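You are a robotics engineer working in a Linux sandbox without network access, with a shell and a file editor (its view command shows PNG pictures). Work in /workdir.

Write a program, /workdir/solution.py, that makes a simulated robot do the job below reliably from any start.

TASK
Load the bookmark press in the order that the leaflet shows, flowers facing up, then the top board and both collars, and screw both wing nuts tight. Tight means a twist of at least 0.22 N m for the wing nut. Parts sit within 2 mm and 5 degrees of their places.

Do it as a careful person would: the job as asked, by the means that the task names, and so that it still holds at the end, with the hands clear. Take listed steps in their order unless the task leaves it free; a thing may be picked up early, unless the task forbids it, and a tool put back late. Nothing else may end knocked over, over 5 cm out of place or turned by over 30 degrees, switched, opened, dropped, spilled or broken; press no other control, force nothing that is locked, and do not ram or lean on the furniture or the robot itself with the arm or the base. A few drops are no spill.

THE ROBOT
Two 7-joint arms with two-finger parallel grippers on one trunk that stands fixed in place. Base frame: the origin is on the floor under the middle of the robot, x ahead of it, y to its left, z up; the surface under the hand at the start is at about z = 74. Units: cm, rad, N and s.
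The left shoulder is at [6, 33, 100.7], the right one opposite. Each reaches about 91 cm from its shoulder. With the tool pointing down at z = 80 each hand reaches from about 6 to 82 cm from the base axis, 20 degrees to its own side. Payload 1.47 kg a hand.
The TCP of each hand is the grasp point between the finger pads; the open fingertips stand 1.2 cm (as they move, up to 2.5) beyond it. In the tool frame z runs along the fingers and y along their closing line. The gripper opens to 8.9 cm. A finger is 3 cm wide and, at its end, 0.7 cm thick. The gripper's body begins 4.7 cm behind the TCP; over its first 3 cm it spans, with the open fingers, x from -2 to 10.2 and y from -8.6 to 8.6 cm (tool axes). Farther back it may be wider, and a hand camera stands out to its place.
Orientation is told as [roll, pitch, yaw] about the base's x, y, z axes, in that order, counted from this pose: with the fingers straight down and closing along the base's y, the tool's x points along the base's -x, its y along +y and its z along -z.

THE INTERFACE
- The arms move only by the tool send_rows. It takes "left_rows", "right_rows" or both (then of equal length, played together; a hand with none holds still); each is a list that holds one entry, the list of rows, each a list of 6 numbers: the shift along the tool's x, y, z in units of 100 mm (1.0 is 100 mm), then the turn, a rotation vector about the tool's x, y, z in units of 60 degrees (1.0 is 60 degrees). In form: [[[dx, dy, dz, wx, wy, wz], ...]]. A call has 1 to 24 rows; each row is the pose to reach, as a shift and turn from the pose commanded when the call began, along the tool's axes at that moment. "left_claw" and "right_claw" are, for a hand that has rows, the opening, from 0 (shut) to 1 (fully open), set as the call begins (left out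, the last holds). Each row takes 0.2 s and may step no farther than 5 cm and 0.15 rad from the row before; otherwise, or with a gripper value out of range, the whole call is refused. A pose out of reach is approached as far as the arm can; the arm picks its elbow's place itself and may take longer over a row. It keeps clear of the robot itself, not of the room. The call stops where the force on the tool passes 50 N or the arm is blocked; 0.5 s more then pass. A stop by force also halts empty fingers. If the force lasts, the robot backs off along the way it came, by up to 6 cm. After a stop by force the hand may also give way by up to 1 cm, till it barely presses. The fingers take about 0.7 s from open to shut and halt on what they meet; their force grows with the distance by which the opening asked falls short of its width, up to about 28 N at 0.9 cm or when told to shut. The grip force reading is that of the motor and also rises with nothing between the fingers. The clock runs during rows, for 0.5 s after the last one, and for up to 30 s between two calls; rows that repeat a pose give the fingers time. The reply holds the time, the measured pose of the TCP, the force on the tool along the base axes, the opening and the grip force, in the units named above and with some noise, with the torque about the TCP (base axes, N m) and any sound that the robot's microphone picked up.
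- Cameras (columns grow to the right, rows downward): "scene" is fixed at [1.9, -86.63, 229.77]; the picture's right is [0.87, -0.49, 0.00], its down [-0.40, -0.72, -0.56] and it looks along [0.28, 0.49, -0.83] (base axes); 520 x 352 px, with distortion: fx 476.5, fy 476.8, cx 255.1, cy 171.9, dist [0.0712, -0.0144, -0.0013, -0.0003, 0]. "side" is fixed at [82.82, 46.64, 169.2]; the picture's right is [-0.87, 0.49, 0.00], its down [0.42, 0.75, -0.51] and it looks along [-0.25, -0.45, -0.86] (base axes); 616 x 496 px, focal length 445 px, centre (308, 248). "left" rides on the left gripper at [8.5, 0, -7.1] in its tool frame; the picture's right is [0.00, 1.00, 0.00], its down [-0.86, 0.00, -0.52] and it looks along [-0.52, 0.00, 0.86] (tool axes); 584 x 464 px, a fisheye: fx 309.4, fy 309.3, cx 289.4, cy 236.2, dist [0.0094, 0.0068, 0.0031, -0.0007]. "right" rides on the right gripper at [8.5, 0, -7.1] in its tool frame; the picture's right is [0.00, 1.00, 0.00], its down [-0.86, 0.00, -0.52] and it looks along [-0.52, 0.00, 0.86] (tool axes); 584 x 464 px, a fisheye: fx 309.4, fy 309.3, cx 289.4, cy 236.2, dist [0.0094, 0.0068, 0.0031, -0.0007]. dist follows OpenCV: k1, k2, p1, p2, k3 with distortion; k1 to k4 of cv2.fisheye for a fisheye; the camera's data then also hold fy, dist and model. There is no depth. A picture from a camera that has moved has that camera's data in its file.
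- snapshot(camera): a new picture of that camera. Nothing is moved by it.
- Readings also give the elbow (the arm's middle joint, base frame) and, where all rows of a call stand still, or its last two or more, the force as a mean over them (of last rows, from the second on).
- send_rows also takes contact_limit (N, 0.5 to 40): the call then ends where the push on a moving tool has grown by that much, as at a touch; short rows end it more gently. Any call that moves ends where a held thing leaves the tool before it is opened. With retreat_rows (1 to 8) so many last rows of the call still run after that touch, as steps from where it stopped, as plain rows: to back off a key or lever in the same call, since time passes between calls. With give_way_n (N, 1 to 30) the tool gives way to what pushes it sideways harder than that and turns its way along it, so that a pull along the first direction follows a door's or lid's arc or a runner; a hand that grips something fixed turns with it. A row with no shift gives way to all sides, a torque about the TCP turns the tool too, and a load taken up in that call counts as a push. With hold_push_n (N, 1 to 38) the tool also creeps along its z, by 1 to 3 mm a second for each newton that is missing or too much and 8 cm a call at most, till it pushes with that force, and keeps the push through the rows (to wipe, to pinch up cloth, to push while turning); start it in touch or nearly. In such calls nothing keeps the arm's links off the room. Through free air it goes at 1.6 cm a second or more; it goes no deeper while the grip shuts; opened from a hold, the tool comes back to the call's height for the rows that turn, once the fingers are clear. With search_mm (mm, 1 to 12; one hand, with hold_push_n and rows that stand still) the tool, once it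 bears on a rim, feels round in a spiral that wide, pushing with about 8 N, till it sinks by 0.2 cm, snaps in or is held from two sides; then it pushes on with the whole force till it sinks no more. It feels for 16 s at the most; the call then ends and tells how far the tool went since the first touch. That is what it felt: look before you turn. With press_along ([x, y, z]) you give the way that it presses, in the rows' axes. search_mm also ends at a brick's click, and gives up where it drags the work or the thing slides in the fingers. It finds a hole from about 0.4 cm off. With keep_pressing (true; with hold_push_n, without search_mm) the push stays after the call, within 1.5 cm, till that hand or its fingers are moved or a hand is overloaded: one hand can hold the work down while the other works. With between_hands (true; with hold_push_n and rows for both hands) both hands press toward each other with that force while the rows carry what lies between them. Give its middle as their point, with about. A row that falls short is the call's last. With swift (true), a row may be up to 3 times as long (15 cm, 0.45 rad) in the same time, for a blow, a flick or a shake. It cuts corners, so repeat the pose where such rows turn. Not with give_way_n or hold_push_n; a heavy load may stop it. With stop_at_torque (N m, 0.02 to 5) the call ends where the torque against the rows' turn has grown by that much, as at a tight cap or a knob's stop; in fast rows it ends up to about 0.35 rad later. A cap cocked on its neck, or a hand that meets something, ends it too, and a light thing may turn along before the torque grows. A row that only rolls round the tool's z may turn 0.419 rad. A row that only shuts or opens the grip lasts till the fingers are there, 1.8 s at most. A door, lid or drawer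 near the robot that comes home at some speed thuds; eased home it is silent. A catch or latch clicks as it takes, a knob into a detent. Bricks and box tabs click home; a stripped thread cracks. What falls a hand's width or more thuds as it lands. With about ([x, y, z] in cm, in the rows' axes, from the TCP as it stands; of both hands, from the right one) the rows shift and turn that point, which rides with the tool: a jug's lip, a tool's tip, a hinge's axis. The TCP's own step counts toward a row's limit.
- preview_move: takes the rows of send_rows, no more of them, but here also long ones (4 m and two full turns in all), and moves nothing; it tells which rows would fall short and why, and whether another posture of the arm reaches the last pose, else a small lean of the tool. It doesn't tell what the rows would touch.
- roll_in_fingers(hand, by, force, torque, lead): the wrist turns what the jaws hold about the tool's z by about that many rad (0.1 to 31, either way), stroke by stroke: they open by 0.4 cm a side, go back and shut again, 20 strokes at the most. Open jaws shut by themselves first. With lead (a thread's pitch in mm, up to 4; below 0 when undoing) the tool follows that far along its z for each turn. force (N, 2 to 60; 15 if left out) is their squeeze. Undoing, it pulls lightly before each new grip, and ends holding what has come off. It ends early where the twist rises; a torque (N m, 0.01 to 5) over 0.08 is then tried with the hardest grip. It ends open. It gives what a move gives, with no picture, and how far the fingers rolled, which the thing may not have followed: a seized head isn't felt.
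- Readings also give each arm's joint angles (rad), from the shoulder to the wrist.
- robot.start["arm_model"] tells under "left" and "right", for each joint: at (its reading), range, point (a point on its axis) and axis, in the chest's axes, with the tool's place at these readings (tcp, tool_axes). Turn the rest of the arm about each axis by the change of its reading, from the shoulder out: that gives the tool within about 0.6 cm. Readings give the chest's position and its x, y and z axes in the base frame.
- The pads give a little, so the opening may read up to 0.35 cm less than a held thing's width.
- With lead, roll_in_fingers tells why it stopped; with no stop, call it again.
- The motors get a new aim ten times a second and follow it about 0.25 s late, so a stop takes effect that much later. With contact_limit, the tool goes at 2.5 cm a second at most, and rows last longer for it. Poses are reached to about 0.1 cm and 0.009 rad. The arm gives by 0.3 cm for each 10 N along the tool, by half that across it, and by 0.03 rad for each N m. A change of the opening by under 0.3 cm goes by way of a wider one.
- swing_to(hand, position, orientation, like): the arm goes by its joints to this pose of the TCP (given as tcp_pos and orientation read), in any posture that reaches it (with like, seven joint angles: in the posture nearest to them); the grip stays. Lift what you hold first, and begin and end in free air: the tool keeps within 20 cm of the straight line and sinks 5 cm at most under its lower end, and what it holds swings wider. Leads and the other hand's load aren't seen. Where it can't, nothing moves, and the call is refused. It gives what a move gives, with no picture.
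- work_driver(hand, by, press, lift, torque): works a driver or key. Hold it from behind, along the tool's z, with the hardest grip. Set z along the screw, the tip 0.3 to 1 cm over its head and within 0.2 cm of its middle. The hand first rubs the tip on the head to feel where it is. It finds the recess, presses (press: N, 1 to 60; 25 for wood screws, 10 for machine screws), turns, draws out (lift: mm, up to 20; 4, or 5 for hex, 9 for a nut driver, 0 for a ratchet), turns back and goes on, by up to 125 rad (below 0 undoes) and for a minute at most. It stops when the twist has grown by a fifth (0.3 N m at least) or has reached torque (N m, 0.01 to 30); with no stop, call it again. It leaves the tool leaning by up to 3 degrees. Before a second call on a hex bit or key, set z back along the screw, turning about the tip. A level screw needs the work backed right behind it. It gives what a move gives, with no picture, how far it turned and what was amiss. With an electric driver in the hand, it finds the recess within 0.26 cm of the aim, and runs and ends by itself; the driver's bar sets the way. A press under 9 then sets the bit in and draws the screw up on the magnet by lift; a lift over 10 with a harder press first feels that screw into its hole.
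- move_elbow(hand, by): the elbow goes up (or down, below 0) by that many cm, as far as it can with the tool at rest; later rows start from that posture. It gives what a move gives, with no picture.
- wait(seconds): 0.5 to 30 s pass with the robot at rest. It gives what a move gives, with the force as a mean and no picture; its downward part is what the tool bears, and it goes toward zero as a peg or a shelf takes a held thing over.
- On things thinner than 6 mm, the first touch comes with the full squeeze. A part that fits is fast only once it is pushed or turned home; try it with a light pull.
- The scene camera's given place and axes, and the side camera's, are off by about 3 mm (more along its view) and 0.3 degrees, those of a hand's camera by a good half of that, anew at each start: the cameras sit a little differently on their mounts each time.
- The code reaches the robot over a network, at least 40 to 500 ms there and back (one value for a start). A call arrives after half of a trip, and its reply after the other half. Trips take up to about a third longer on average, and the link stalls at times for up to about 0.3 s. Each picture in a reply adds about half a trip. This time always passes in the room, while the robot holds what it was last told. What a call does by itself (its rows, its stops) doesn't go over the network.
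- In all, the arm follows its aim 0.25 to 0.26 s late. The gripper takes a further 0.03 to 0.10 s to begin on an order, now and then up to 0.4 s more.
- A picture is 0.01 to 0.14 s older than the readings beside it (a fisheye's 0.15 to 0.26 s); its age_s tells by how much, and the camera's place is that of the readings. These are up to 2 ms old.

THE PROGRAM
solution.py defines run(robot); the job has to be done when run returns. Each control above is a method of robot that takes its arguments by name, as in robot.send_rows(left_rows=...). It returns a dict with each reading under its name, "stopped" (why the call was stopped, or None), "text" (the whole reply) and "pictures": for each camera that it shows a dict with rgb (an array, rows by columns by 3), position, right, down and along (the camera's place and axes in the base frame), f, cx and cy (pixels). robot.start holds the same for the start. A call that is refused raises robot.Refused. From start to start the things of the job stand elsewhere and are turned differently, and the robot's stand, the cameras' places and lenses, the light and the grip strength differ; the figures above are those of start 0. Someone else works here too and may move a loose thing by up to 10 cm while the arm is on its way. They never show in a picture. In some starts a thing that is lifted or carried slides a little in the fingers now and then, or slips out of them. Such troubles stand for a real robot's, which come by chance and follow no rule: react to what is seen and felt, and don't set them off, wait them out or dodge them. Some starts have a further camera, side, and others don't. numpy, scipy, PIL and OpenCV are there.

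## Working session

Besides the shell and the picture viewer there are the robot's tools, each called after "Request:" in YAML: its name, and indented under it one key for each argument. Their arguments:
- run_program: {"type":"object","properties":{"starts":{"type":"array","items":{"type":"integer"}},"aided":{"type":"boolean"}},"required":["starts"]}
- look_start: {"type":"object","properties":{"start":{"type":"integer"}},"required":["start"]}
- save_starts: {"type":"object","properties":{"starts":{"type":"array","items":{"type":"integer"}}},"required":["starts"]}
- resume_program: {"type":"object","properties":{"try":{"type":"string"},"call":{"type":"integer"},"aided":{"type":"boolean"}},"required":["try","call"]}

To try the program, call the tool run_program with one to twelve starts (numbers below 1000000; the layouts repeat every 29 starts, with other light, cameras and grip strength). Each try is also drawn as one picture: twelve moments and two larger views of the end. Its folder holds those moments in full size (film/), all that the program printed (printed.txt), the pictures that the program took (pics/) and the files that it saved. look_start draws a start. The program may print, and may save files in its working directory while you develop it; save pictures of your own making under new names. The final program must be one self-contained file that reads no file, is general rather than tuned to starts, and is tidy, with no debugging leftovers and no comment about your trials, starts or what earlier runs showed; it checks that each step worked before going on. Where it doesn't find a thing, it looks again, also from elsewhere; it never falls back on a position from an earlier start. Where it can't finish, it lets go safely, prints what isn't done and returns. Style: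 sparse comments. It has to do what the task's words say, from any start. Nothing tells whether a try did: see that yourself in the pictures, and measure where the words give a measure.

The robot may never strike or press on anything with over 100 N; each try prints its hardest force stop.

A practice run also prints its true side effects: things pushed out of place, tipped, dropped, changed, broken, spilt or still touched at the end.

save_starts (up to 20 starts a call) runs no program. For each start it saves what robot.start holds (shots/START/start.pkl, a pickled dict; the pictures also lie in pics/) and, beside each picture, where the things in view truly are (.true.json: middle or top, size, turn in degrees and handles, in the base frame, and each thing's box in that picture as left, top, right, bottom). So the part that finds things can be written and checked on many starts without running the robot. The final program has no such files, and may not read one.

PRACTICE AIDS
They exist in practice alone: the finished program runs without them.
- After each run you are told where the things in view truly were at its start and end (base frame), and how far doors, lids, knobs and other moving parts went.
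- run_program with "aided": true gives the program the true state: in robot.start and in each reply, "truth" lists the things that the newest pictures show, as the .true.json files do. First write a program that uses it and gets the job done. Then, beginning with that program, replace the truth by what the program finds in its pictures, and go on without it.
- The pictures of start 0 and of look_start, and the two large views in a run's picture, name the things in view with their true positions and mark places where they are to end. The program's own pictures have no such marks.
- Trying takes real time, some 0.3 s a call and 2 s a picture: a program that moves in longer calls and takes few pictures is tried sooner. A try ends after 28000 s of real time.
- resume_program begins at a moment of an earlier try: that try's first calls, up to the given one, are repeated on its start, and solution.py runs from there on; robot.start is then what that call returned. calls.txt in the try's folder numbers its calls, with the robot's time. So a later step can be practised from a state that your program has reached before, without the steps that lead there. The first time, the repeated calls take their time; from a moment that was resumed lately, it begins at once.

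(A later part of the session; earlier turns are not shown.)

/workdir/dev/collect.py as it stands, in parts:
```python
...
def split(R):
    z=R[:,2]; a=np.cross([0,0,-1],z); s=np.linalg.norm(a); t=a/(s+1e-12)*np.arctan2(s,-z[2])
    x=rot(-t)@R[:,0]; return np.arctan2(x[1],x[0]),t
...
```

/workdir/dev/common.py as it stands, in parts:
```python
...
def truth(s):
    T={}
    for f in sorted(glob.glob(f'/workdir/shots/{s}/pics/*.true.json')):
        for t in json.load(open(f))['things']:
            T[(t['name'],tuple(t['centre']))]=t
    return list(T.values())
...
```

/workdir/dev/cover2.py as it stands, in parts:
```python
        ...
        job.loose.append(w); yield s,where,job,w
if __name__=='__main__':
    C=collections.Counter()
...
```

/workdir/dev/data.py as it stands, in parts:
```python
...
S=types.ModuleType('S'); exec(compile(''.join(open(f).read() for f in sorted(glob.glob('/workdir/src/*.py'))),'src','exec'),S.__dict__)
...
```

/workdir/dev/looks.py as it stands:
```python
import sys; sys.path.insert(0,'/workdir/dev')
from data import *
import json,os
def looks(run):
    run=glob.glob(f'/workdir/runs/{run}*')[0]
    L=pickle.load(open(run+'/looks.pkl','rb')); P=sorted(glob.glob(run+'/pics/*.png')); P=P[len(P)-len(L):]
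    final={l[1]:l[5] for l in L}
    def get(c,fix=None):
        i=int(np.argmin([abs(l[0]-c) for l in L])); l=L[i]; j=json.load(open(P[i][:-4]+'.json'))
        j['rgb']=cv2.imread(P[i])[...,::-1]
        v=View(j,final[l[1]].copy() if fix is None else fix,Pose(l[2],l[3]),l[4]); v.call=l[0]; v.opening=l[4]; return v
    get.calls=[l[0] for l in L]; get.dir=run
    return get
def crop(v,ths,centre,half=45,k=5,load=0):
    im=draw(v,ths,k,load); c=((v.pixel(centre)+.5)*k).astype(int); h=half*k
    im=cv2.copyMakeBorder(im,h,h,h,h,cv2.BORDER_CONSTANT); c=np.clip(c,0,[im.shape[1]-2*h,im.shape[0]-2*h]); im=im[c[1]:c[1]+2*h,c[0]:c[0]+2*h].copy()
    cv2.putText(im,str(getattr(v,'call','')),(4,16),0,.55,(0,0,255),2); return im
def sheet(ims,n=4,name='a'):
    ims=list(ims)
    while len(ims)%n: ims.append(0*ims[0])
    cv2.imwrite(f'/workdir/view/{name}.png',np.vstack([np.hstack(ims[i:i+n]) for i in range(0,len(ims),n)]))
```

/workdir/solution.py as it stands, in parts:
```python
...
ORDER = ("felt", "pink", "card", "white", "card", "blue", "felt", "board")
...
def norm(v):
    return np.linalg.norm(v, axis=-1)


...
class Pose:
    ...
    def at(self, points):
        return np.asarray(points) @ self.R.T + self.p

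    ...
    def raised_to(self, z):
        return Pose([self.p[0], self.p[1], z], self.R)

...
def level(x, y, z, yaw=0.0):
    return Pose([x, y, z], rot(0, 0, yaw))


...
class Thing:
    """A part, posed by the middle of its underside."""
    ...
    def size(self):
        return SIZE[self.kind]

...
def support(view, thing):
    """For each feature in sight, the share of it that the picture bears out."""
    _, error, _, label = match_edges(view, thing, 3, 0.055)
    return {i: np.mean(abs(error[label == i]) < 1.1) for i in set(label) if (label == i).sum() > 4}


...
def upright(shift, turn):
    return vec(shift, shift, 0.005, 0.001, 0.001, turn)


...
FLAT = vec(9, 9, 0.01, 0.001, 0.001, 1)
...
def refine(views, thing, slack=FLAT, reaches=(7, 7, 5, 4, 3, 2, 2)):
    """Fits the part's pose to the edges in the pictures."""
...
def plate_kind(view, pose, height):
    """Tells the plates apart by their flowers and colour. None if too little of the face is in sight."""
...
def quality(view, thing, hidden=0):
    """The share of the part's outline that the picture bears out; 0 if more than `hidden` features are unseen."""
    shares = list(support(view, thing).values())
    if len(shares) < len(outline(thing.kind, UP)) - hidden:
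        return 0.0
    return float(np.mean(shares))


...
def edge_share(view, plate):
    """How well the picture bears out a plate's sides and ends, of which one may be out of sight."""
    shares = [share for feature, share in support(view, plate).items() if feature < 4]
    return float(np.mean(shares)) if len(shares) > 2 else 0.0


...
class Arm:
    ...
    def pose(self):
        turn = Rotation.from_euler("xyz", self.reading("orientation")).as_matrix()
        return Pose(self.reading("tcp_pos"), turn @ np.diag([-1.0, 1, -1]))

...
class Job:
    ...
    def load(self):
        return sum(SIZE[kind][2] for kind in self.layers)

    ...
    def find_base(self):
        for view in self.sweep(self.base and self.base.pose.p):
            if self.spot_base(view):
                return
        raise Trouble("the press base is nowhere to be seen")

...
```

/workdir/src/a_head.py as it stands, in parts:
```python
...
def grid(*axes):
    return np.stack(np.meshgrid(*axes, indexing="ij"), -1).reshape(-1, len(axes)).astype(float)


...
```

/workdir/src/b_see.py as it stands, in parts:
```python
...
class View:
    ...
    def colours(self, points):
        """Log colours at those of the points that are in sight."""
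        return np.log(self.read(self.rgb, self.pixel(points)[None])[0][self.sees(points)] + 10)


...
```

View /workdir/view/a.png

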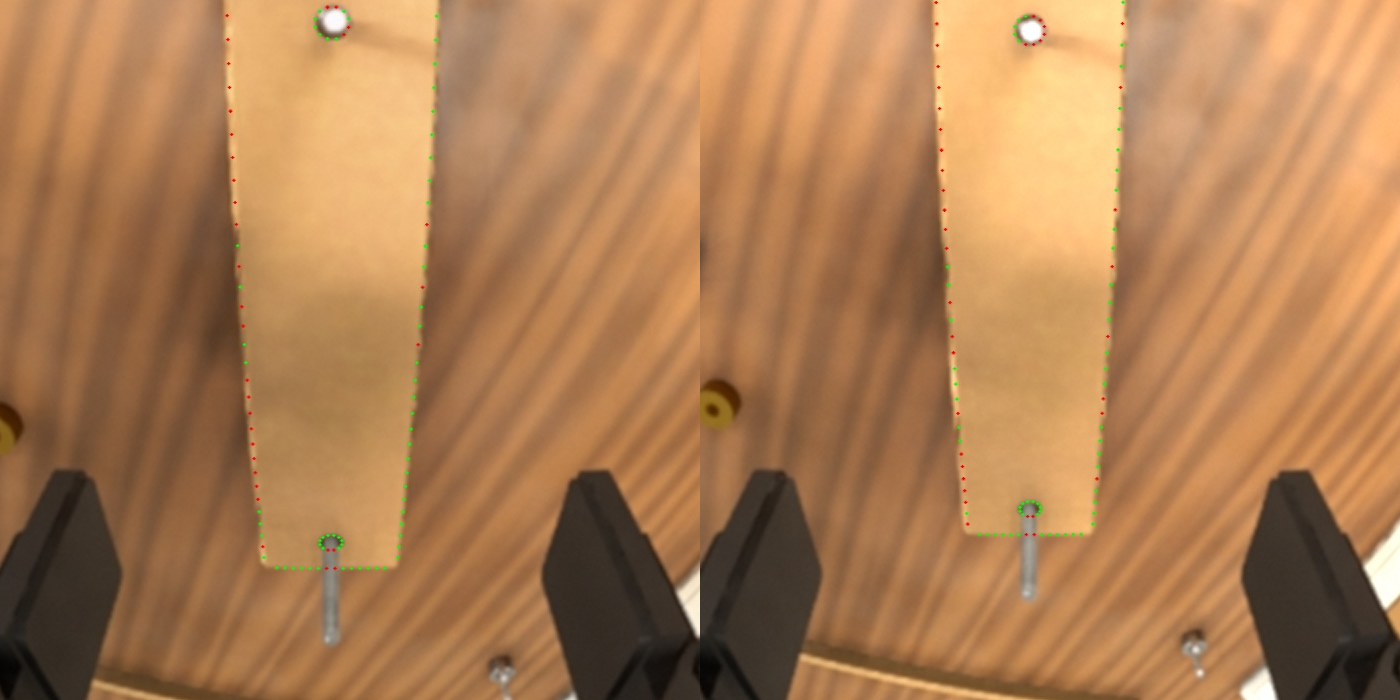

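```bash
cd /workdir; python - <<'EOF'
import glob,re,numpy as np,collections
D=collections.defaultdict(list); St=[]
for f in sorted(glob.glob('runs/02[0-5]_*/log.txt')):
    for l in open(f,errors='ignore'):
        m=re.match(r'\[(\d+)\] lid (\w+) \[(.*?)\] \S+ \{(.*)\} (\w+)',l)
        if m:
            s={int(a.split(':')[0]):float(a.split(':')[1]) for a in m[4].split()}; e=[v for k,v in s.items() if k<4]
            D[m[2]].append((np.mean(e) if len(e)>2 else 0,f[5:17],int(m[1]),m[5],m[3],m[4]))
        m=re.match(r'\[(\d+)\] studs .*\{(.*)\}',l)
        if m: St.append([float(a.split(':')[1]) for a in m[2].split()])
for k,v in D.items():
    a=np.array([x[0] for x in v]); print(k,len(a),np.percentile(a,[0,1,5,25,50]).round(2),collections.Counter(x[3] for x in v))
    for x in sorted(v)[:7]:
        if x[0]<.72: print('    %.2f'%x[0],*x[1:])
q=np.array([np.mean(s) if len(s)==2 else 0 for s in St]); print('studs',len(q),np.percentile(q,[0,1,5,10,25,50]).round(2))
EOF
awk -F'[][]' '$2>=225 && $2<=244' runs/025_start433/log.txt | cut -c1-250
```

```text
felt 106 [0.   0.   0.16 0.89 0.94] Counter({'felt': 102, 'None': 3, 'glare': 1})
    0.00 024_start416 309 felt -0.097 -0.113 -0.005 2:1.000 3:1.000 4:1.000 5:0.833
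    0.00 025_start431 317 None -0.004 -0.075  0.    2:1.000
    0.00 025_start433 294 None -0.017  0.071 -0.    2:1.000
    0.00 025_start439 355 None  0.028  0.025 -0.    0:1.000
    0.00 025_start440 279 felt -0.062 -0.041 -0.003 2:1.000 3:0.800 4:0.583 5:0.667
    0.00 025_start441 343 felt -0.022  0.068 -0.003 0:1.000 1:0.400 4:0.417 5:0.583
    0.65 025_start438 313 felt -0.008 -0.019 -0.006 0:0.435 1:1.000 2:1.000 3:0.167 4:0.417 5:0.700
pink 50 [0.4  0.45 0.63 0.81 0.89] Counter({'pink': 50})
    0.40 020_start250 166 pink 0.014 0.011 0.011 0:0.844 1:0.286 2:0.469 3:0.000 4:0.833 5:1.000
    0.50 025_start439 63 pink -0.019 -0.05   0.008 0:0.906 1:0.214 2:0.875 3:0.000 4:0.917 5:1.000
    0.61 021_start326 63 pink -0.044 -0.103  0.008 0:0.906 1:0.571 2:0.969 3:0.000 4:0.917 5:0.833
    0.66 020_start247 66 pink -0.013  0.126  0.006 0:1.000 1:0.071 2:1.000 3:0.571 4:0.917 5:1.000
    0.68 025_start439 65 pink  0.011 -0.04   0.008 0:0.969 1:0.857 2:0.875 3:0.000 4:0.917 5:0.750
    0.69 025_start441 66 pink 0.046 0.029 0.008 0:1.000 1:0.500 2:0.250 3:1.000 4:0.583 5:0.833
    0.70 020_start249 80 pink -0.062  0.035  0.009 0:1.000 1:1.000 2:0.812 3:0.000 4:1.000 5:0.833
card 132 [0.   0.   0.   0.71 0.85] Counter({'card': 104, 'None': 21, 'glare': 7})
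    0.00 020_start250 248 glare -0.01   0.018  0.001 0:1.000 3:0.333 4:0.833 5:0.750
    0.00 024_start412 247 None 0.24  0.468 0.    2:0.192 3:0.857 5:0.333
    0.00 024_start412 274 None -0.06  0.01 -0.   2:1.000
    0.00 024_start412 301 None -0.017 -0.048 -0.    2:1.000
    0.00 024_start412 327 None -0.    -0.047 -0.    2:1.000
    0.00 024_start412 354 None -0.012 -0.074  0.    2:1.000
    0.00 024_start412 378 None  0.253 -0.007 -0.    2:1.000
white 52 [0.   0.24 0.49 0.96 0.97] Counter({'white': 51, 'None': 1})
    0.00 024_start416 233 None -0.011 -1.368 -0.    2:1.000
    0.46 025_start434 268 white -0.079 -0.095  0.007 0:0.469 1:1.000 2:0.375 3:0.000 4:0.833 5:0.167
    0.48 025_start434 272 white -0.1   -0.091  0.006 0:0.594 1:1.000 2:0.312 3:0.000 4:0.750 5:0.250
    0.49 025_start434 274 white -0.121 -0.053  0.007 0:0.969 1:1.000 2:0.000 3:0.000 4:0.750 5:0.250
    0.52 025_start434 270 white -0.124 -0.068  0.007 0:0.969 1:1.000 2:0.125 3:0.000 4:0.833 5:0.167
    0.65 020_start246 220 white  0.074 -0.072  0.004 0:1.000 1:0.929 2:0.688 3:0.000 4:0.833 5:1.000
blue 60 [0.   0.   0.   0.92 0.96] Counter({'blue': 56, 'None': 4})
    0.00 020_start244 355 None  0.002  0.    -0.    2:1.000
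    0.00 021_start320 145 None -0.038  0.142 -0.004 2:1.000 3:1.000 4:0.800 5:0.818
    0.00 024_start414 526 None  0.094 -0.029 -0.    0:1.000 1:1.000
    0.00 025_start431 278 None -0.    -0.049 -0.    
    0.00 025_start432 230 blue  0.014 -0.086 -0.005 1:0.714 2:1.000 4:0.833 5:0.833
    0.00 025_start438 273 blue  0.065  0.078 -0.001 0:1.000 3:0.889 4:0.917 5:0.833
    0.00 025_start440 223 blue  0.146 -0.11  -0.005 1:1.000 2:1.000 4:0.800 5:0.778
board 73 [0.1  0.11 0.17 0.69 0.8 ] Counter({'board': 65, 'glare': 5, 'card': 3})
    0.10 024_start414 1097 card -0.01  -0.05   0.004 0:0.156 1:0.071 2:0.094 3:0.071 4:0.917 5:0.000
    0.12 021_start345 563 board -0.084  0.12   0.002 0:0.062 1:0.000 2:0.125 3:0.286 4:0.167 5:0.917
    0.13 021_start325 567 board  0.014  0.149 -0.003 0:0.125 1:0.286 2:0.125 3:0.000 4:0.500 5:0.083
    0.17 021_start332 575 board  0.052 -0.045 -0.    0:0.031 1:0.357 2:0.062 3:0.214 4:0.167 5:0.417
    0.17 021_start326 588 card  0.079 -0.029 -0.    0:0.219 1:0.357 2:0.094 3:0.000 4:1.000 5:0.083
    0.35 021_start319 360 card  0.043 -0.018 -0.002 0:0.062 1:0.500 2:0.484 4:0.333 5:0.083
    0.36 024_start418 855 glare  0.153 -0.061 -0.002 0:0.188 1:0.214 2:0.677 4:0.500 5:0.167
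base 6 [0.92 0.92 0.92 0.95 0.96] Counter({'card': 4, 'glare': 2})
studs 397 [0.   0.   0.75 0.83 0.94 0.98]
[225]  mv l 9 [58.63 33.19 79.54] err [ 0.03 -0.   -0.04] op 5.20 F [ 0.  -0.3  0.8] Tz 0.00 sag 0.23 J7 -1.70  
[226] TRUTH [('pad', [58.6, 33.2, 78.0], -85), ('pad', [60.6, 1.3, 75.8], -97)]
[226] held felt q 1.000 [ 0.055 -0.013  1.85 ] rv [-0.    -0.005  0.001] {0:1.000 2:1.000 4:1.000}
[227]  mv l 14 [41.94  4.16 91.81] err [-0.01  0.01  0.01] op 5.20 F [0.9 0.3 0. ] Tz -0.03 sag 0.00 J7 -1.02  
[228] TRUTH [('pad', [41.9, 4.1, 90.2], -97), ('pad', [60.6, 1.3, 75.8], -97)]
[228] lid blue [-0.001  0.049 -0.004] 0.002 {0:1.000 1:1.000 2:1.000 3:0.929 4:0.833 5:0.917} blue
[228] studs [[ 0.049 -0.034  0.   ] [ 0.049 -0.032 -0.   ]] {0:0.950 1:0.900}
[229]  mv l 12 [57.73  4.24 83.73] err [-0.07  0.04 -0.02] op 5.20 F [-0.7  0.7  0.3] Tz -0.01 sag 0.16 J7 -1.32  
[229] INJECT felt [57.809  4.139 81.9  ] local [2.453 3.073 7.9  ] BASE [60.568  1.338 74.   ] 1.452
[230]  mv l 4 [57.74  4.25 83.74] err [-0.03  0.03 -0.  ] op 8.87 F [ 0.4 -0.7  0.6] Tz 0.02 sag 0.16 J7 -1.32 {left_claw:0.993} 
[231]  mv l 15 [57.82  4.19 95.97] err [ 0.01  0.05 -0.03] op 8.87 F [-0.2  1.4 -0.6] Tz 0.03 sag 0.24 J7 -0.16 {left_claw:1.000} 
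[232] TRUTH [('pad', [54.0, 4.8, 74.2], -98), ('pad', [60.6, 1.3, 75.8], -97)]
[233]  mv l 10 [57.79  4.11 99.94] err [-0.02 -0.03 -0.06] op 8.87 F [0.  0.1 0.2] Tz -0.01 sag 0.35 J7 1.00 {left_claw:1.000} 
[235]  mv l 19 [ 57.86   4.15 100.01] err [0.05 0.01 0.01] op 8.87 F [0.1 0.6 0.9] Tz -0.01 sag 0.16 J7 -1.29 {left_claw:1.000} 
[236] fallen [60.482  1.274 77.28 ] 0.014 0.943 ['blue', 'blue', 'blue']
[236] fallen [54.065  4.771 73.993] 0.000 0.914 ['felt', 'felt', 'felt']
[236] searched felt [('felt', array([54.065,  4.771, 73.993]), 0.0, 0.91)]
[236] drag felt [54.065  4.771 73.993] 0.000 -6.000 3.000 4.320 -6.500 0 0.000 left [52.35  -3.985 74.   ] 1.389
[237]  mv l 15 [53.2  -1.69 82.06] err [ 0.04 -0.03  0.04] op 8.87 F [0.  0.4 0.3] Tz -0.03 sag 0.30 J7 -0.11 {left_claw:1.000} 
[238] seen felt [53.968  4.751 73.999] [-0.097 -0.021  0.006] dyaw 0.003 tilt 0.001 {0:0.906 1:1.000 2:1.000 3:1.000 4:1.000 5:0.750}
[239]  mv l 4 [53.21 -1.69 82.07] err [ 0.04 -0.02  0.04] op 2.05 F [ 0.4 -1.3  0. ] Tz 0.04 sag 0.30 J7 -0.11 {left_claw:0.226} 
[240]  mv l 10 [53.14 -1.69 78.54] err [-0.02 -0.03  0.02] op 2.05 F [ 1.  -0.1  0.1] Tz 0.02 sag 0.29 J7 -0.13  
[241]  mv l 8 [53.22 -1.63 77.02] err [0.06 0.03 1.  ] op 2.05 F [-0.4 -0.3  1.3] Tz 0.00 sag 0.31 J7 -0.14 {contact_limit:2} stopped in row 6 (left hand): the force on the tool changed by as much as was asked; the c
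[242]  mv l 23 [52.56 -4.96 77.03] err [1.47 5.35 0.03] op 2.05 F [ 0.  -0.4  0.2] Tz -0.01 sag 0.29 J7 -0.07 {hold_push_n:4 press_along:[1.994887060546088e-06, -0.0012897215613353705, 0.9999991683068113]} stopped in row 12 (left hand): the force on 
[243]  mv l 11 [52.59 -4.92 82.06] err [0.03 0.04 0.03] op 2.05 F [ 0.1  0.6 -0.4] Tz -0.01 sag 0.29 J7 -0.05  
[243] LOST felt [52.35  -3.985 74.   ]
[244]  mv l 20 [ 26.99  46.08 101.87] err [-0.01  0.08 -0.13] op 8.82 F [-0.3  0.2  0.7] Tz 0.01 sag 0.81 J7 0.63 {left_claw:1.000} 
```

```bash
cd /workdir; python - <<'EOF'
import glob,re,numpy as np,collections
N=collections.Counter(); A=collections.defaultdict(list)
for f in sorted(glob.glob('runs/01[5-9]_*/log.txt')+glob.glob('runs/02[0-5]_*/log.txt')):
    since=99
    for l in open(f,errors='ignore'):
        if ' mv ' in l:
            since=0 if 'claw:0.767' in l and ' 4 [' in l else since+1
        m=re.match(r'\[(\d+)\] lid (\w+) \[(.*?)\] \S+ \{(.*)\} (\w+)',l)
        if m and since<=4:
            s={int(a.split(':')[0]):float(a.split(':')[1]) for a in m[4].split()}; e=[v for k,v in s.items() if k<4]; e=np.mean(e) if len(e)>2 else 0
            ok=e>=.6 and (m[5]==m[2] or (m[2] in('card','felt') and m[5] in('card','felt','glare')))
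            N[m[2],since,bool(ok)]+=1
            if since==1: A[m[2]].append(e)
            if not ok: print(f[5:17],m[1],since,m[2],'%.2f'%e,m[5],m[4])
print(sorted(N.items()))
for k,a in A.items(): print(k,len(a),np.percentile(a,[0,2,5,25,50]).round(2))
EOF
grep -a "lid board" runs/02[0-5]_*/log.txt | grep -av "} board" | cut -c1-190
```

```text
016_start93/ 156 1 card 0.55 card 0:0.406 1:0.429 2:0.500 3:0.857 4:0.917 5:0.333
016_start93/ 158 2 card 0.86 None 0:1.000 1:0.571 2:1.000 4:0.750 5:0.750
017_start117 108 1 card 0.92 None 0:0.867 1:0.929 2:0.967 4:0.917
017_start130 104 1 card 0.83 None 0:0.938 1:0.857 2:0.531 3:1.000 4:0.833 5:0.667
017_start181 76 1 card 0.82 None 0:0.812 1:0.857 2:0.750 3:0.857 4:0.750 5:0.833
018_start213 241 1 board 0.45 board 0:1.000 1:0.000 2:0.719 3:0.071 4:0.250 5:1.000
018_start217 133 1 card 0.93 None 0:0.969 1:0.857 2:0.906 3:1.000 4:0.833 5:0.583
019_start213 364 1 board 0.59 board 0:0.844 1:0.571 2:0.875 3:0.071 4:0.750 5:0.917
020_start245 142 1 card 0.56 card 0:0.875 1:0.000 2:0.375 3:1.000 4:0.500 5:0.500
020_start250 166 1 pink 0.40 pink 0:0.844 1:0.286 2:0.469 3:0.000 4:0.833 5:1.000
020_start250 355 1 board 0.67 glare 0:1.000 1:0.857 2:0.812 3:0.000 4:0.833 5:1.000
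020_start250 357 2 board 0.84 glare 0:0.968 1:0.786 2:0.774 4:0.917 5:0.778
020_start250 359 3 board 0.61 glare 0:0.938 1:0.857 2:0.656 3:0.000 4:0.833 5:0.917
020_start250 361 4 board 0.85 glare 0:1.000 1:0.714 2:0.839 4:0.833 5:0.750
025_start434 104 1 card 0.43 card 0:0.906 1:0.571 2:0.250 3:0.000 4:0.833 5:0.667
025_start434 106 2 card 0.42 card 0:0.750 1:0.643 2:0.281 3:0.000 4:0.833 5:0.417
025_start434 108 3 card 0.51 card 0:0.781 1:0.571 2:0.344 3:0.357 4:0.833 5:0.417
025_start434 110 4 card 0.48 card 0:0.719 1:0.643 2:0.469 3:0.071 4:0.833 5:0.333
025_start434 249 1 card 0.55 card 0:0.969 1:1.000 2:0.156 3:0.071 4:0.500 5:0.333
025_start434 268 1 white 0.46 white 0:0.469 1:1.000 2:0.375 3:0.000 4:0.833 5:0.167
025_start434 270 2 white 0.52 white 0:0.969 1:1.000 2:0.125 3:0.000 4:0.833 5:0.167
025_start434 272 3 white 0.48 white 0:0.594 1:1.000 2:0.312 3:0.000 4:0.750 5:0.250
025_start434 274 4 white 0.49 white 0:0.969 1:1.000 2:0.000 3:0.000 4:0.750 5:0.250
025_start439 63 1 pink 0.50 pink 0:0.906 1:0.214 2:0.875 3:0.000 4:0.917 5:1.000
[(('blue', 1, True), 84), (('board', 1, False), 3), (('board', 1, True), 71), (('board', 2, False), 1), (('board', 2, True), 2), (('board', 3, False), 1), (('board', 4, False), 1), (('card', 1, False), 8), (('card', 1, True), 177), (('card', 2, False), 2), (('card', 2, True), 2), (('card', 3, False), 1), (('card', 4, False), 1), (('felt', 1, True), 182), (('pink', 1, False), 2), (('pink', 1, True), 90), (('pink', 2, True), 2), (('white', 1, False), 1), (('white', 1, True), 89), (('white', 2, False), 1), (('white', 3, False), 1), (('white', 4, False), 1)]
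felt 182 [0.72 0.82 0.84 0.93 0.95]
pink 92 [0.4  0.59 0.68 0.82 0.89]
card 185 [0.43 0.62 0.71 0.81 0.88]
white 90 [0.46 0.77 0.84 0.96 0.97]
blue 84 [0.71 0.74 0.81 0.96 0.96]
board 74 [0.45 0.62 0.66 0.84 0.91]
runs/020_start250/log.txt:[355] lid board [0.088 0.077 0.012] 0.002 {0:1.000 1:0.857 2:0.812 3:0.000 4:0.833 5:1.000} glare
runs/020_start250/log.txt:[357] lid board [0.107 0.053 0.006] 0.003 {0:0.968 1:0.786 2:0.774 4:0.917 5:0.778} glare
runs/020_start250/log.txt:[359] lid board [0.086 0.041 0.007] 0.002 {0:0.938 1:0.857 2:0.656 3:0.000 4:0.833 5:0.917} glare
runs/020_start250/log.txt:[361] lid board [0.068 0.06  0.01 ] 0.003 {0:1.000 1:0.714 2:0.839 4:0.833 5:0.750} glare
runs/021_start319/log.txt:[360] lid board [ 0.043 -0.018 -0.002] -0.000 {0:0.062 1:0.500 2:0.484 4:0.333 5:0.083} card
runs/021_start326/log.txt:[588] lid board [ 0.079 -0.029 -0.   ] -0.005 {0:0.219 1:0.357 2:0.094 3:0.000 4:1.000 5:0.083} card
runs/024_start414/log.txt:[1097] lid board [-0.01  -0.05   0.004] -0.004 {0:0.156 1:0.071 2:0.094 3:0.071 4:0.917 5:0.000} card
runs/024_start418/log.txt:[855] lid board [ 0.153 -0.061 -0.002] 0.006 {0:0.188 1:0.214 2:0.677 4:0.500 5:0.167} glare
```

```bash
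cd /workdir; grep -A22 "^def plate_kind" runs/020_start250/solution.py | tail -9; cat > dev/lands.py <<'EOF'
import sys; sys.path.insert(0,'/workdir/dev')
from looks import *
import re,collections
S.debug=lambda *a:None; S.debug_draw=lambda *a:None
def landings(batch):
  for d in sorted(glob.glob(f'/workdir/runs/{batch}_*')):
    get=looks(os.path.basename(d)); TR=dict(pickle.load(open(d+'/truth.pkl','rb'))); since=99; n=0
    for l in open(d+'/log.txt',errors='ignore'):
        if ' mv ' in l: since=0 if 'claw:0.767' in l and ' 4 [' in l else since+1
        m=re.match(r'\[(\d+)\] lid (\w+)',l)
        if m and since<=4:
            n+=since==1
            if ORDER[n-1]!=m[2]: break
            c=int(m[1]); b=[t for t in TR[c] if t['name']=='press base'][0]
            yield d[-3:],c,n,get(c),level(*b['centre'][:2],74,np.radians(b['yaw']))
def job_at(n,base):
    j=Job.__new__(Job); j.layers=list(ORDER[:n]); j.base=Thing('base',base); j.on_stud={-1:[],1:[]}; return j
def measures(v,j):
    lid=refine([v],j.lid(),FLAT,(9,7,5,4,3,2,2)); s=support(v,lid)
    st=refine([v],Thing('studs',lid.pose.raised_to(74)),upright(.1,.01),(4,3,3,2,2))
    return edge_share(v,lid),np.mean([s.get(4,0),s.get(5,0)]),quality(v,st),min(list(support(v,st).values()) or [0]),lid
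if __name__=='__main__':
  rng=np.random.default_rng(0); T=[];F=[]
  for s,c,n,v,base in landings('025'):
    j=job_at(n,base); *m,lid=measures(v,j); T.append(m)
    if m[0]<.66 or m[2]<.75: print(s,c,ORDER[n-1],np.round(m,2),plate_kind(v,lid.pose,lid.size[2]))
    for k in range(12):
        off=[level(rng.uniform(-10,10),0,0),level(rng.uniform(-3,3),rng.uniform(-1,1),0),level(*rng.uniform(-6,6,2),0,rng.uniform(-.4,.4)),level(8.8,0,0,rng.uniform(-.3,.3))*level(-8.8,0,0)][k%4]
        *m,lid=measures(v,job_at(n,base*off)); err=norm(lid.pose.at([[-8.8,0,0],[8.8,0,0]])[:,:2]-base.at([[-8.8,0,0],[8.8,0,0]])[:,:2]).max()
        if err>.5: F.append(m+[err,n])
  T,F=np.array(T),np.array(F); print(len(T),np.percentile(T,[0,5,50],0).round(2)); print(len(F),np.percentile(F,[50,95,99,100],0).round(2))
  print((F[:,0]>=.6).sum(),(F[:,2]>.7).sum()); print(F[(F[:,0]>=.6)|(F[:,2]>.7)][:25])
EOF
time python dev/lands.py
```

```text
    if np.median(middle[:, 1]) < np.median(rims[:, 1]) - 0.35:
        return "board"
    if np.median(face[:, 0]) > np.log(255):
        return "glare"
    return "felt" if np.median(blue) > -0.45 else "card"


def quality(view, thing, hidden=0):
    """The share of the part's outline that the picture bears out; 0 if more than `hidden` features are unseen."""
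434 104 card [0.43 0.71 0.97 0.94] card
434 106 card [0.43 0.62 1.   1.  ] card
434 108 card [0.5  0.67 1.   1.  ] card
434 110 card [0.45 0.62 1.   1.  ] card
436 47 felt [0.88 0.33 0.   1.  ] felt
436 63 pink [0.95 0.92 0.   0.95] pink
436 116 card [0.88 0.42 0.   1.  ] card
436 414 board [0.86 0.42 0.   1.  ] board
437 178 blue [0.96 0.88 0.61 0.6 ] blue
438 48 felt [0.83 0.58 0.74 0.6 ] felt
438 115 card [0.96 0.75 0.66 0.5 ] card
439 63 pink [0.52 0.96 1.   1.  ] pink
440 50 felt [0.6  0.58 0.79 0.69] felt
440 211 blue [0.98 0.83 0.66 0.38] blue
441 225 felt [0.95 0.67 0.57 0.4 ] felt
92 [[0.43 0.33 0.   0.38]
 [0.57 0.55 0.6  0.53]
 [0.93 0.79 0.95 0.94]]
995 [[ 0.23  0.17  0.12  0.    3.56  4.  ]
 [ 0.68  0.5   0.6   0.5   8.78  8.  ]
 [ 0.74  0.58  0.68  0.7   9.88  8.  ]
 [ 0.79  0.67  0.81  1.   11.27  8.  ]]
133 3
[[0.7  0.   0.62 0.25 1.17 1.  ]
 [0.64 0.25 0.69 0.38 1.89 2.  ]
 [0.7  0.04 0.5  0.   0.97 2.  ]
 [0.7  0.08 0.62 0.25 0.97 2.  ]
 [0.62 0.   0.   0.   8.55 5.  ]
 [0.69 0.21 0.75 0.5  1.96 5.  ]
 [0.66 0.33 0.   0.6  2.59 6.  ]
 [0.68 0.12 0.   0.3  4.93 6.  ]
 [0.65 0.08 0.   0.1  8.37 8.  ]
 [0.68 0.17 0.62 0.25 0.95 2.  ]
 [0.73 0.   0.62 0.25 1.05 2.  ]
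 [0.71 0.17 0.   0.5  4.47 2.  ]
 [0.6  0.38 0.   0.5  2.85 2.  ]
 [0.72 0.17 0.   0.5  3.85 4.  ]
 [0.69 0.25 0.57 0.29 1.86 4.  ]
 [0.64 0.25 0.   0.15 8.34 4.  ]
 [0.7  0.17 0.55 0.25 0.86 4.  ]
 [0.7  0.17 0.57 0.25 0.82 5.  ]
 [0.62 0.17 0.47 0.25 0.56 6.  ]
 [0.71 0.25 0.59 0.19 0.62 7.  ]
 [0.68 0.21 0.62 0.25 0.71 7.  ]
 [0.62 0.21 0.   0.   3.09 7.  ]
 [0.71 0.25 0.59 0.19 0.62 7.  ]
 [0.62 0.17 0.   0.15 4.57 8.  ]
 [0.62 0.04 0.   0.1  4.14 8.  ]]
real	0m12.968s
user	0m12.817s
sys	0m0.264s
```

```bash
cd /workdir; python - <<'EOF'
import glob,re,collections
n=0
for f in sorted(glob.glob('runs/01[6-9]_*/log.txt')+glob.glob('runs/02[0-5]_*/log.txt')):
    C=collections.defaultdict(list)
    for l in open(f,errors='ignore'):
        m=re.match(r'\[(\d+)\]  thing (\w+) \[(.*?)\].* (\S+)$',l)
        if m: C[m[2]].append(round(float(m[4]),1))
    want=dict(felt=2,card=2,pink=1,white=1,blue=1,board=1,collar=2,nut=2,rest=2,base=1); n+=1
    bad={k:C[k] for k in want if len(C[k])!=want[k] or (k not in('nut','collar') and min(C[k])<1.2)}
    if bad: print(f[5:17],bad)
print(n)
EOF
cat > /tmp/t2.py <<'EOF'
import sys; sys.path.insert(0,'/workdir/dev')
from lands import *
def share(v,lid):
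    s=support(v,lid); st=support(v,refine([v],Thing('studs',lid.pose.raised_to(74)),upright(.1,.01),(4,3,3,2,2)))
    return edge_share(v,lid),np.mean([s[k] for k in s if k>3] or [0]),np.mean(list(st.values()) or [0])
rng=np.random.default_rng(0); T=[];F=[];M=collections.defaultdict(list)
for s,c,n,v,base in landings('025'):
  rgb=v.rgb
  for aug in (0,1):
    if aug: v.rgb=np.minimum(cv2.GaussianBlur(rgb,(0,0),.7)*1.2,255)
    lid=refine([v],job_at(n,base).lid(),FLAT,(9,7,5,4,3,2,2)); T.append(share(v,lid)+(aug,))
    if np.mean(T[-1][:3])<.66: print(s,c,aug,lid.kind,np.round(T[-1],2),plate_kind(v,lid.pose,lid.size[2]))
    if n==8:
        mid,rim=(v.colours(lid.pose.at(grid(np.linspace(-3,3,40),ys,[1.2]))) for ys in ([-.5,0,.5],[-2.3,2.3])); print('  board',s,aug,np.median(mid,0)-np.median(rim,0),plate_kind(v,lid.pose,1.2))
    if n==7:
        lid=refine([v],job_at(8,base).lid(),FLAT,(9,7,5,4,3,2,2)); M[8].append(share(v,lid))
    for k in range(8):
        off=[level(rng.uniform(-10,10),0,0),level(rng.uniform(-3,3),rng.uniform(-1,1),0),level(*rng.uniform(-6,6,2),0,rng.uniform(-.4,.4)),level(8.8,0,0,rng.uniform(-.3,.3))*level(-8.8,0,0)][k%4]
        lid=refine([v],job_at(n,base*off).lid(),FLAT,(9,7,5,4,3,2,2)); err=norm(lid.pose.at([[-8.8,0,0],[8.8,0,0]])[:,:2]-base.at([[-8.8,0,0],[8.8,0,0]])[:,:2]).max()
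        if err>.5: F.append(share(v,lid))
T,F=np.array(T),np.array(F)
print(np.percentile(T[:,:3].mean(1),[0,1,5,50]),np.percentile(F.mean(1),[50,95,99,99.7,100]),np.array(M[8]).mean(1).max(),np.array(M[8]).max(0))
EOF
python /tmp/t2.py
```

```text
016_start123 {'board': [2.0, 0.8]}
016_start93/ {'base': [0.0]}
020_start241 {'card': [1.0, 1.0]}
020_start252 {'nut': [2.4, 4.1, 0.6]}
021_start345 {'card': [6.0, 1.0]}
022_start356 {'collar': [5.5, 3.7, 0.6]}
022_start368 {'collar': [7.1, 6.3, 0.6], 'nut': [2.4, 3.9, 0.7]}
024_start419 {'nut': [2.1, 2.1, 0.6]}
024_start421 {'card': [3.0]}
108
  board 430 0 [-0.61 -0.67 -0.56] board
  board 430 1 [-0.61 -0.67 -0.57] board
  board 431 0 [-0.78 -0.95 -0.99] board
  board 431 1 [-0.79 -0.96 -1.  ] board
  board 432 0 [-0.59 -0.67 -0.59] board
  board 432 1 [-0.59 -0.68 -0.61] board
  board 433 0 [-0.78 -0.97 -1.06] board
  board 433 1 [-0.75 -0.98 -1.07] board
  board 435 0 [-0.55 -0.72 -0.74] board
  board 435 1 [-0.56 -0.72 -0.75] board
  board 436 0 [-0.51 -0.59 -0.48] board
  board 436 1 [-0.52 -0.6  -0.48] board
  board 437 0 [-0.72 -0.9  -1.  ] board
  board 437 1 [-0.72 -0.91 -1.03] board
  board 438 0 [-0.58 -0.67 -0.61] board
  board 438 1 [-0.58 -0.68 -0.61] board
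439 47 1 felt [0.53 0.71 0.69 1.  ] felt
439 65 1 pink [0.48 0.83 0.59 1.  ] pink
440 50 1 felt [0.6  0.54 0.79 1.  ] felt
  board 440 0 [-0.7  -0.83 -0.84] board
  board 440 1 [-0.71 -0.84 -0.86] board
  board 441 0 [-0.64 -0.8  -0.77] board
  board 441 1 [-0.65 -0.8  -0.79] board
[0.64 0.65 0.71 0.86] [0.25 0.49 0.58 0.63 0.67] 0.5954861111111112 [0.6  0.46 1.  ]
```

```bash
cd /workdir; awk -F'[][]' '$2>=236 && $2<=276' runs/024_start412/log.txt | grep -av "TRUTH" | cut -c1-190 | grep -av " mv .* 4 \[" | head -60;  awk -F'[][]' '$2>=379 && $2<=410' runs/024_start412/log.txt | grep -av "TRUTH\| mv " | cut -c1-190
```

```text
[236]  mv l 21 [53.4  13.09 81.29] err [ 0.04 -0.1   0.03] op 8.90 F [ 0.3  0.7 -0.4] Tz 0.00 sag 0.45 J7 0.59 {left_claw:1.000} 
[237] seen blue [51.443 11.891 73.99 ] [-0.024 -0.005 -0.005] dyaw -0.001 tilt 0.000 {0:1.000 1:1.000 2:1.000 3:1.000 4:1.000 5:1.000}
[238]  mv l 9 [53.33 13.21 77.73] err [-0.01  0.03 -0.03] op 6.61 F [-0.6  0.4  1. ] Tz 0.03 sag 0.49 J7 0.55 {left_claw:0.745} 
[239]  mv l 5 [53.32 13.12 76.26] err [-0.02 -0.06  0.  ] op 6.61 F [ 1.1  0.6 -0.3] Tz 0.02 sag 0.49 J7 0.54 {contact_limit:4.000} 
[242]  mv l 9 [53.4  13.17 78.69] err [ 0.07  0.01 -0.07] op 5.19 F [-0.2 -0.7 -0.3] Tz 0.01 sag 0.46 J7 0.57  
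[243] held blue q 1.000 [-2.244  0.021  2.3  ] rv [0.    0.006 0.001] {0:1.000 2:1.000 3:1.000 5:1.000}
[244]  mv l 10 [39.62 10.39 84.61] err [-0.24  0.17  0.12] op 5.19 F [-0.1 -0.1 -0.1] Tz 0.00 sag 0.08 J7 1.25  
[245] held blue q 1.000 [-2.255  0.01   2.298] rv [0.    0.005 0.003] {0:1.000 2:1.000 3:1.000 5:1.000}
[245] tip [0.45 0.09 0.  ] 0.001 0.000
[246]  mv l 10 [41.18  5.83 91.88] err [-0.07  0.03  0.08] op 5.19 F [-0.5  0.1 -0.6] Tz 0.01 sag 0.07 J7 1.31  
[247] lid card [0.24  0.468 0.   ] -0.019 {2:0.192 3:0.857 5:0.333} None
[247] restage [47.  3. 74.]
[248]  mv l 10 [48.96  4.19 78.23] err [ 0.    0.04 -0.06] op 5.19 F [-0.9  0.4 -0.2] Tz -0.01 sag 0.49 J7 0.68  
[249] held blue q 1.000 [-2.236  0.027  2.272] rv [-0.     0.005  0.001] {0:1.000 2:1.000 3:1.000 5:1.000}
[250]  mv l 7 [48.99  4.09 77.8 ] err [ 0.06 -0.06  0.04] op 5.19 F [ 0.5  0.  -0.2] Tz -0.04 sag 0.49 J7 0.68  
[251]  mv l 6 [49.    4.09 76.29] err [ 0.07 -0.06  0.13] op 5.19 F [-0.4 -0.2  0.6] Tz 0.00 sag 0.50 J7 0.65 {contact_limit:3} stopped in row 6 (left hand): the force on the tool changed by
[254]  mv l 8 [48.99  4.16 80.26] err [ 0.03  0.03 -0.02] op 6.74 F [-0.3 -0.6 -0.3] Tz -0.01 sag 0.46 J7 0.70  
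[255]  mv l 15 [37.93  8.81 96.03] err [-0.05 -0.15  0.03] op 8.91 F [ 0.3 -0.1  0.2] Tz -0.03 sag 0.33 J7 0.28 {left_claw:1.000} 
[257]  mv l 10 [38.02  9.   99.99] err [ 0.04  0.04 -0.01] op 8.91 F [-0.2  0.4 -0.2] Tz 0.00 sag 0.23 J7 1.40 {left_claw:1.000} 
[259]  mv l 19 [ 38.01   8.92 100.07] err [ 0.03 -0.04  0.07] op 8.91 F [-0.5  0.   0. ] Tz 0.01 sag 0.59 J7 -0.76 {left_claw:1.000} 
[261]  mv l 20 [ 46.95  35.97 103.9 ] err [-0.05 -0.03 -0.1 ] op 8.91 F [-0.3 -0.4  0.4] Tz -0.04 sag 0.61 J7 0.37 {left_claw:1.000} 
[262] fetch blue [47.  3. 74.] left True cost 0.760 skew 0.000 [0.    0.    2.265]
[263]  mv l 15 [47.07  3.09 81.27] err [0.07 0.09 0.01] op 8.91 F [0.8 1.1 0.5] Tz 0.00 sag 0.36 J7 0.83 {left_claw:1.000} 
[264] seen blue [47.042  2.913 73.908] [ 0.042 -0.087 -0.092] dyaw -0.005 tilt 0.002 {0:1.000 1:1.000 2:1.000 3:1.000 4:1.000 5:1.000}
[265]  mv l 9 [47.09  2.85 77.57] err [ 0.05 -0.06 -0.1 ] op 6.59 F [-0.3  0.1  0.6] Tz 0.02 sag 0.40 J7 0.78 {left_claw:0.745} 
[266]  mv l 5 [47.02  3.   76.09] err [-0.02  0.09 -0.08] op 6.59 F [-0.9  0.7  0.5] Tz -0.02 sag 0.42 J7 0.74 {contact_limit:4.000} 
[269]  mv l 9 [46.99  2.93 78.57] err [-0.05 -0.01 -0.08] op 5.21 F [ 1.  -0.3 -0.6] Tz 0.00 sag 0.39 J7 0.78  
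[270] held blue q 1.000 [0.039 0.014 2.306] rv [-0.    -0.005 -0.001] {0:1.000 2:1.000 3:1.000 4:1.000 5:1.000}
[271]  mv l 14 [37.73  9.81 84.57] err [-0.08  0.15  0.06] op 5.21 F [0.  0.4 0. ] Tz -0.01 sag 0.09 J7 1.36  
[272] held blue q 0.963 [0.011 0.046 2.301] rv [-0.001 -0.005 -0.002] {0:1.000 2:1.000 3:1.000 4:1.000 5:0.917}
[272] tip [-0.067 -0.259 -0.   ] 0.113 0.500
[273]  mv l 10 [41.29  6.71 91.89] err [-0.01 -0.02  0.09] op 5.21 F [-0.6 -0.3  0.4] Tz -0.01 sag 0.09 J7 1.32  
[274] lid card [-0.06  0.01 -0.  ] -0.001 {2:1.000} None
[274] restage [47.  3. 74.]
[275]  mv l 10 [47.04  3.03 78.28] err [ 0.08  0.   -0.02] op 5.21 F [0.6 0.3 0.4] Tz -0.01 sag 0.43 J7 0.77  
[276] held blue q 1.000 [0.018 0.013 2.3  ] rv [-0.001 -0.003 -0.001] {0:1.000 2:1.000 3:1.000 4:1.000 5:1.000}
[380] held blue q 1.000 [-0.243  0.03   2.444] rv [-0.001 -0.105  0.006] {0:1.000 2:1.000 3:1.000 5:1.000}
[392] fetch blue [47.  6. 74.] left True cost 1.060 skew 0.000 [0.026 0.    2.403]
[394] seen blue [47.036  5.984 73.987] [ 0.036 -0.016 -0.013] dyaw -0.003 tilt 0.000 {0:1.000 1:1.000 2:1.000 3:1.000 4:1.000 5:1.000}
[400] held blue q 1.000 [-0.196  0.038  2.575] rv [ 0.    -0.105 -0.003] {0:1.000 2:1.000 3:1.000 5:1.000}
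[402] held blue q 1.000 [-0.199  0.008  2.596] rv [-0.    -0.106 -0.005] {0:1.000 2:1.000 3:1.000 5:1.000}
[402] tip [-0.006 -0.187 -0.001] 1.170 0.950
[404] held blue q 0.921 [-0.18   0.046  2.586] rv [-0.    -0.106 -0.005] {0:1.000 2:1.000 3:1.000 5:0.833}
[408] lid blue [ 0.068  0.072 -0.013] 0.001 {0:1.000 1:0.786 2:1.000 3:1.000 4:0.750 5:0.750} blue
[408] tip [ 0.014 -0.043 -0.001] 0.868 0.850
[408] studs [[-0.015 -0.012 -0.   ] [-0.015 -0.044 -0.001]] {0:1.000 1:0.875}
[408] DONE blue
[408] fetch felt [55.58  37.179 75.197] left True cost 0.000 skew 0.000 [-0.    -0.     1.885]
[410] seen felt [55.59  37.156 75.197] [ 0.01  -0.023  0.   ] dyaw -0.001 tilt 0.000 {0:1.000 1:1.000 2:1.000 3:1.000 4:0.917 5:1.000}
```

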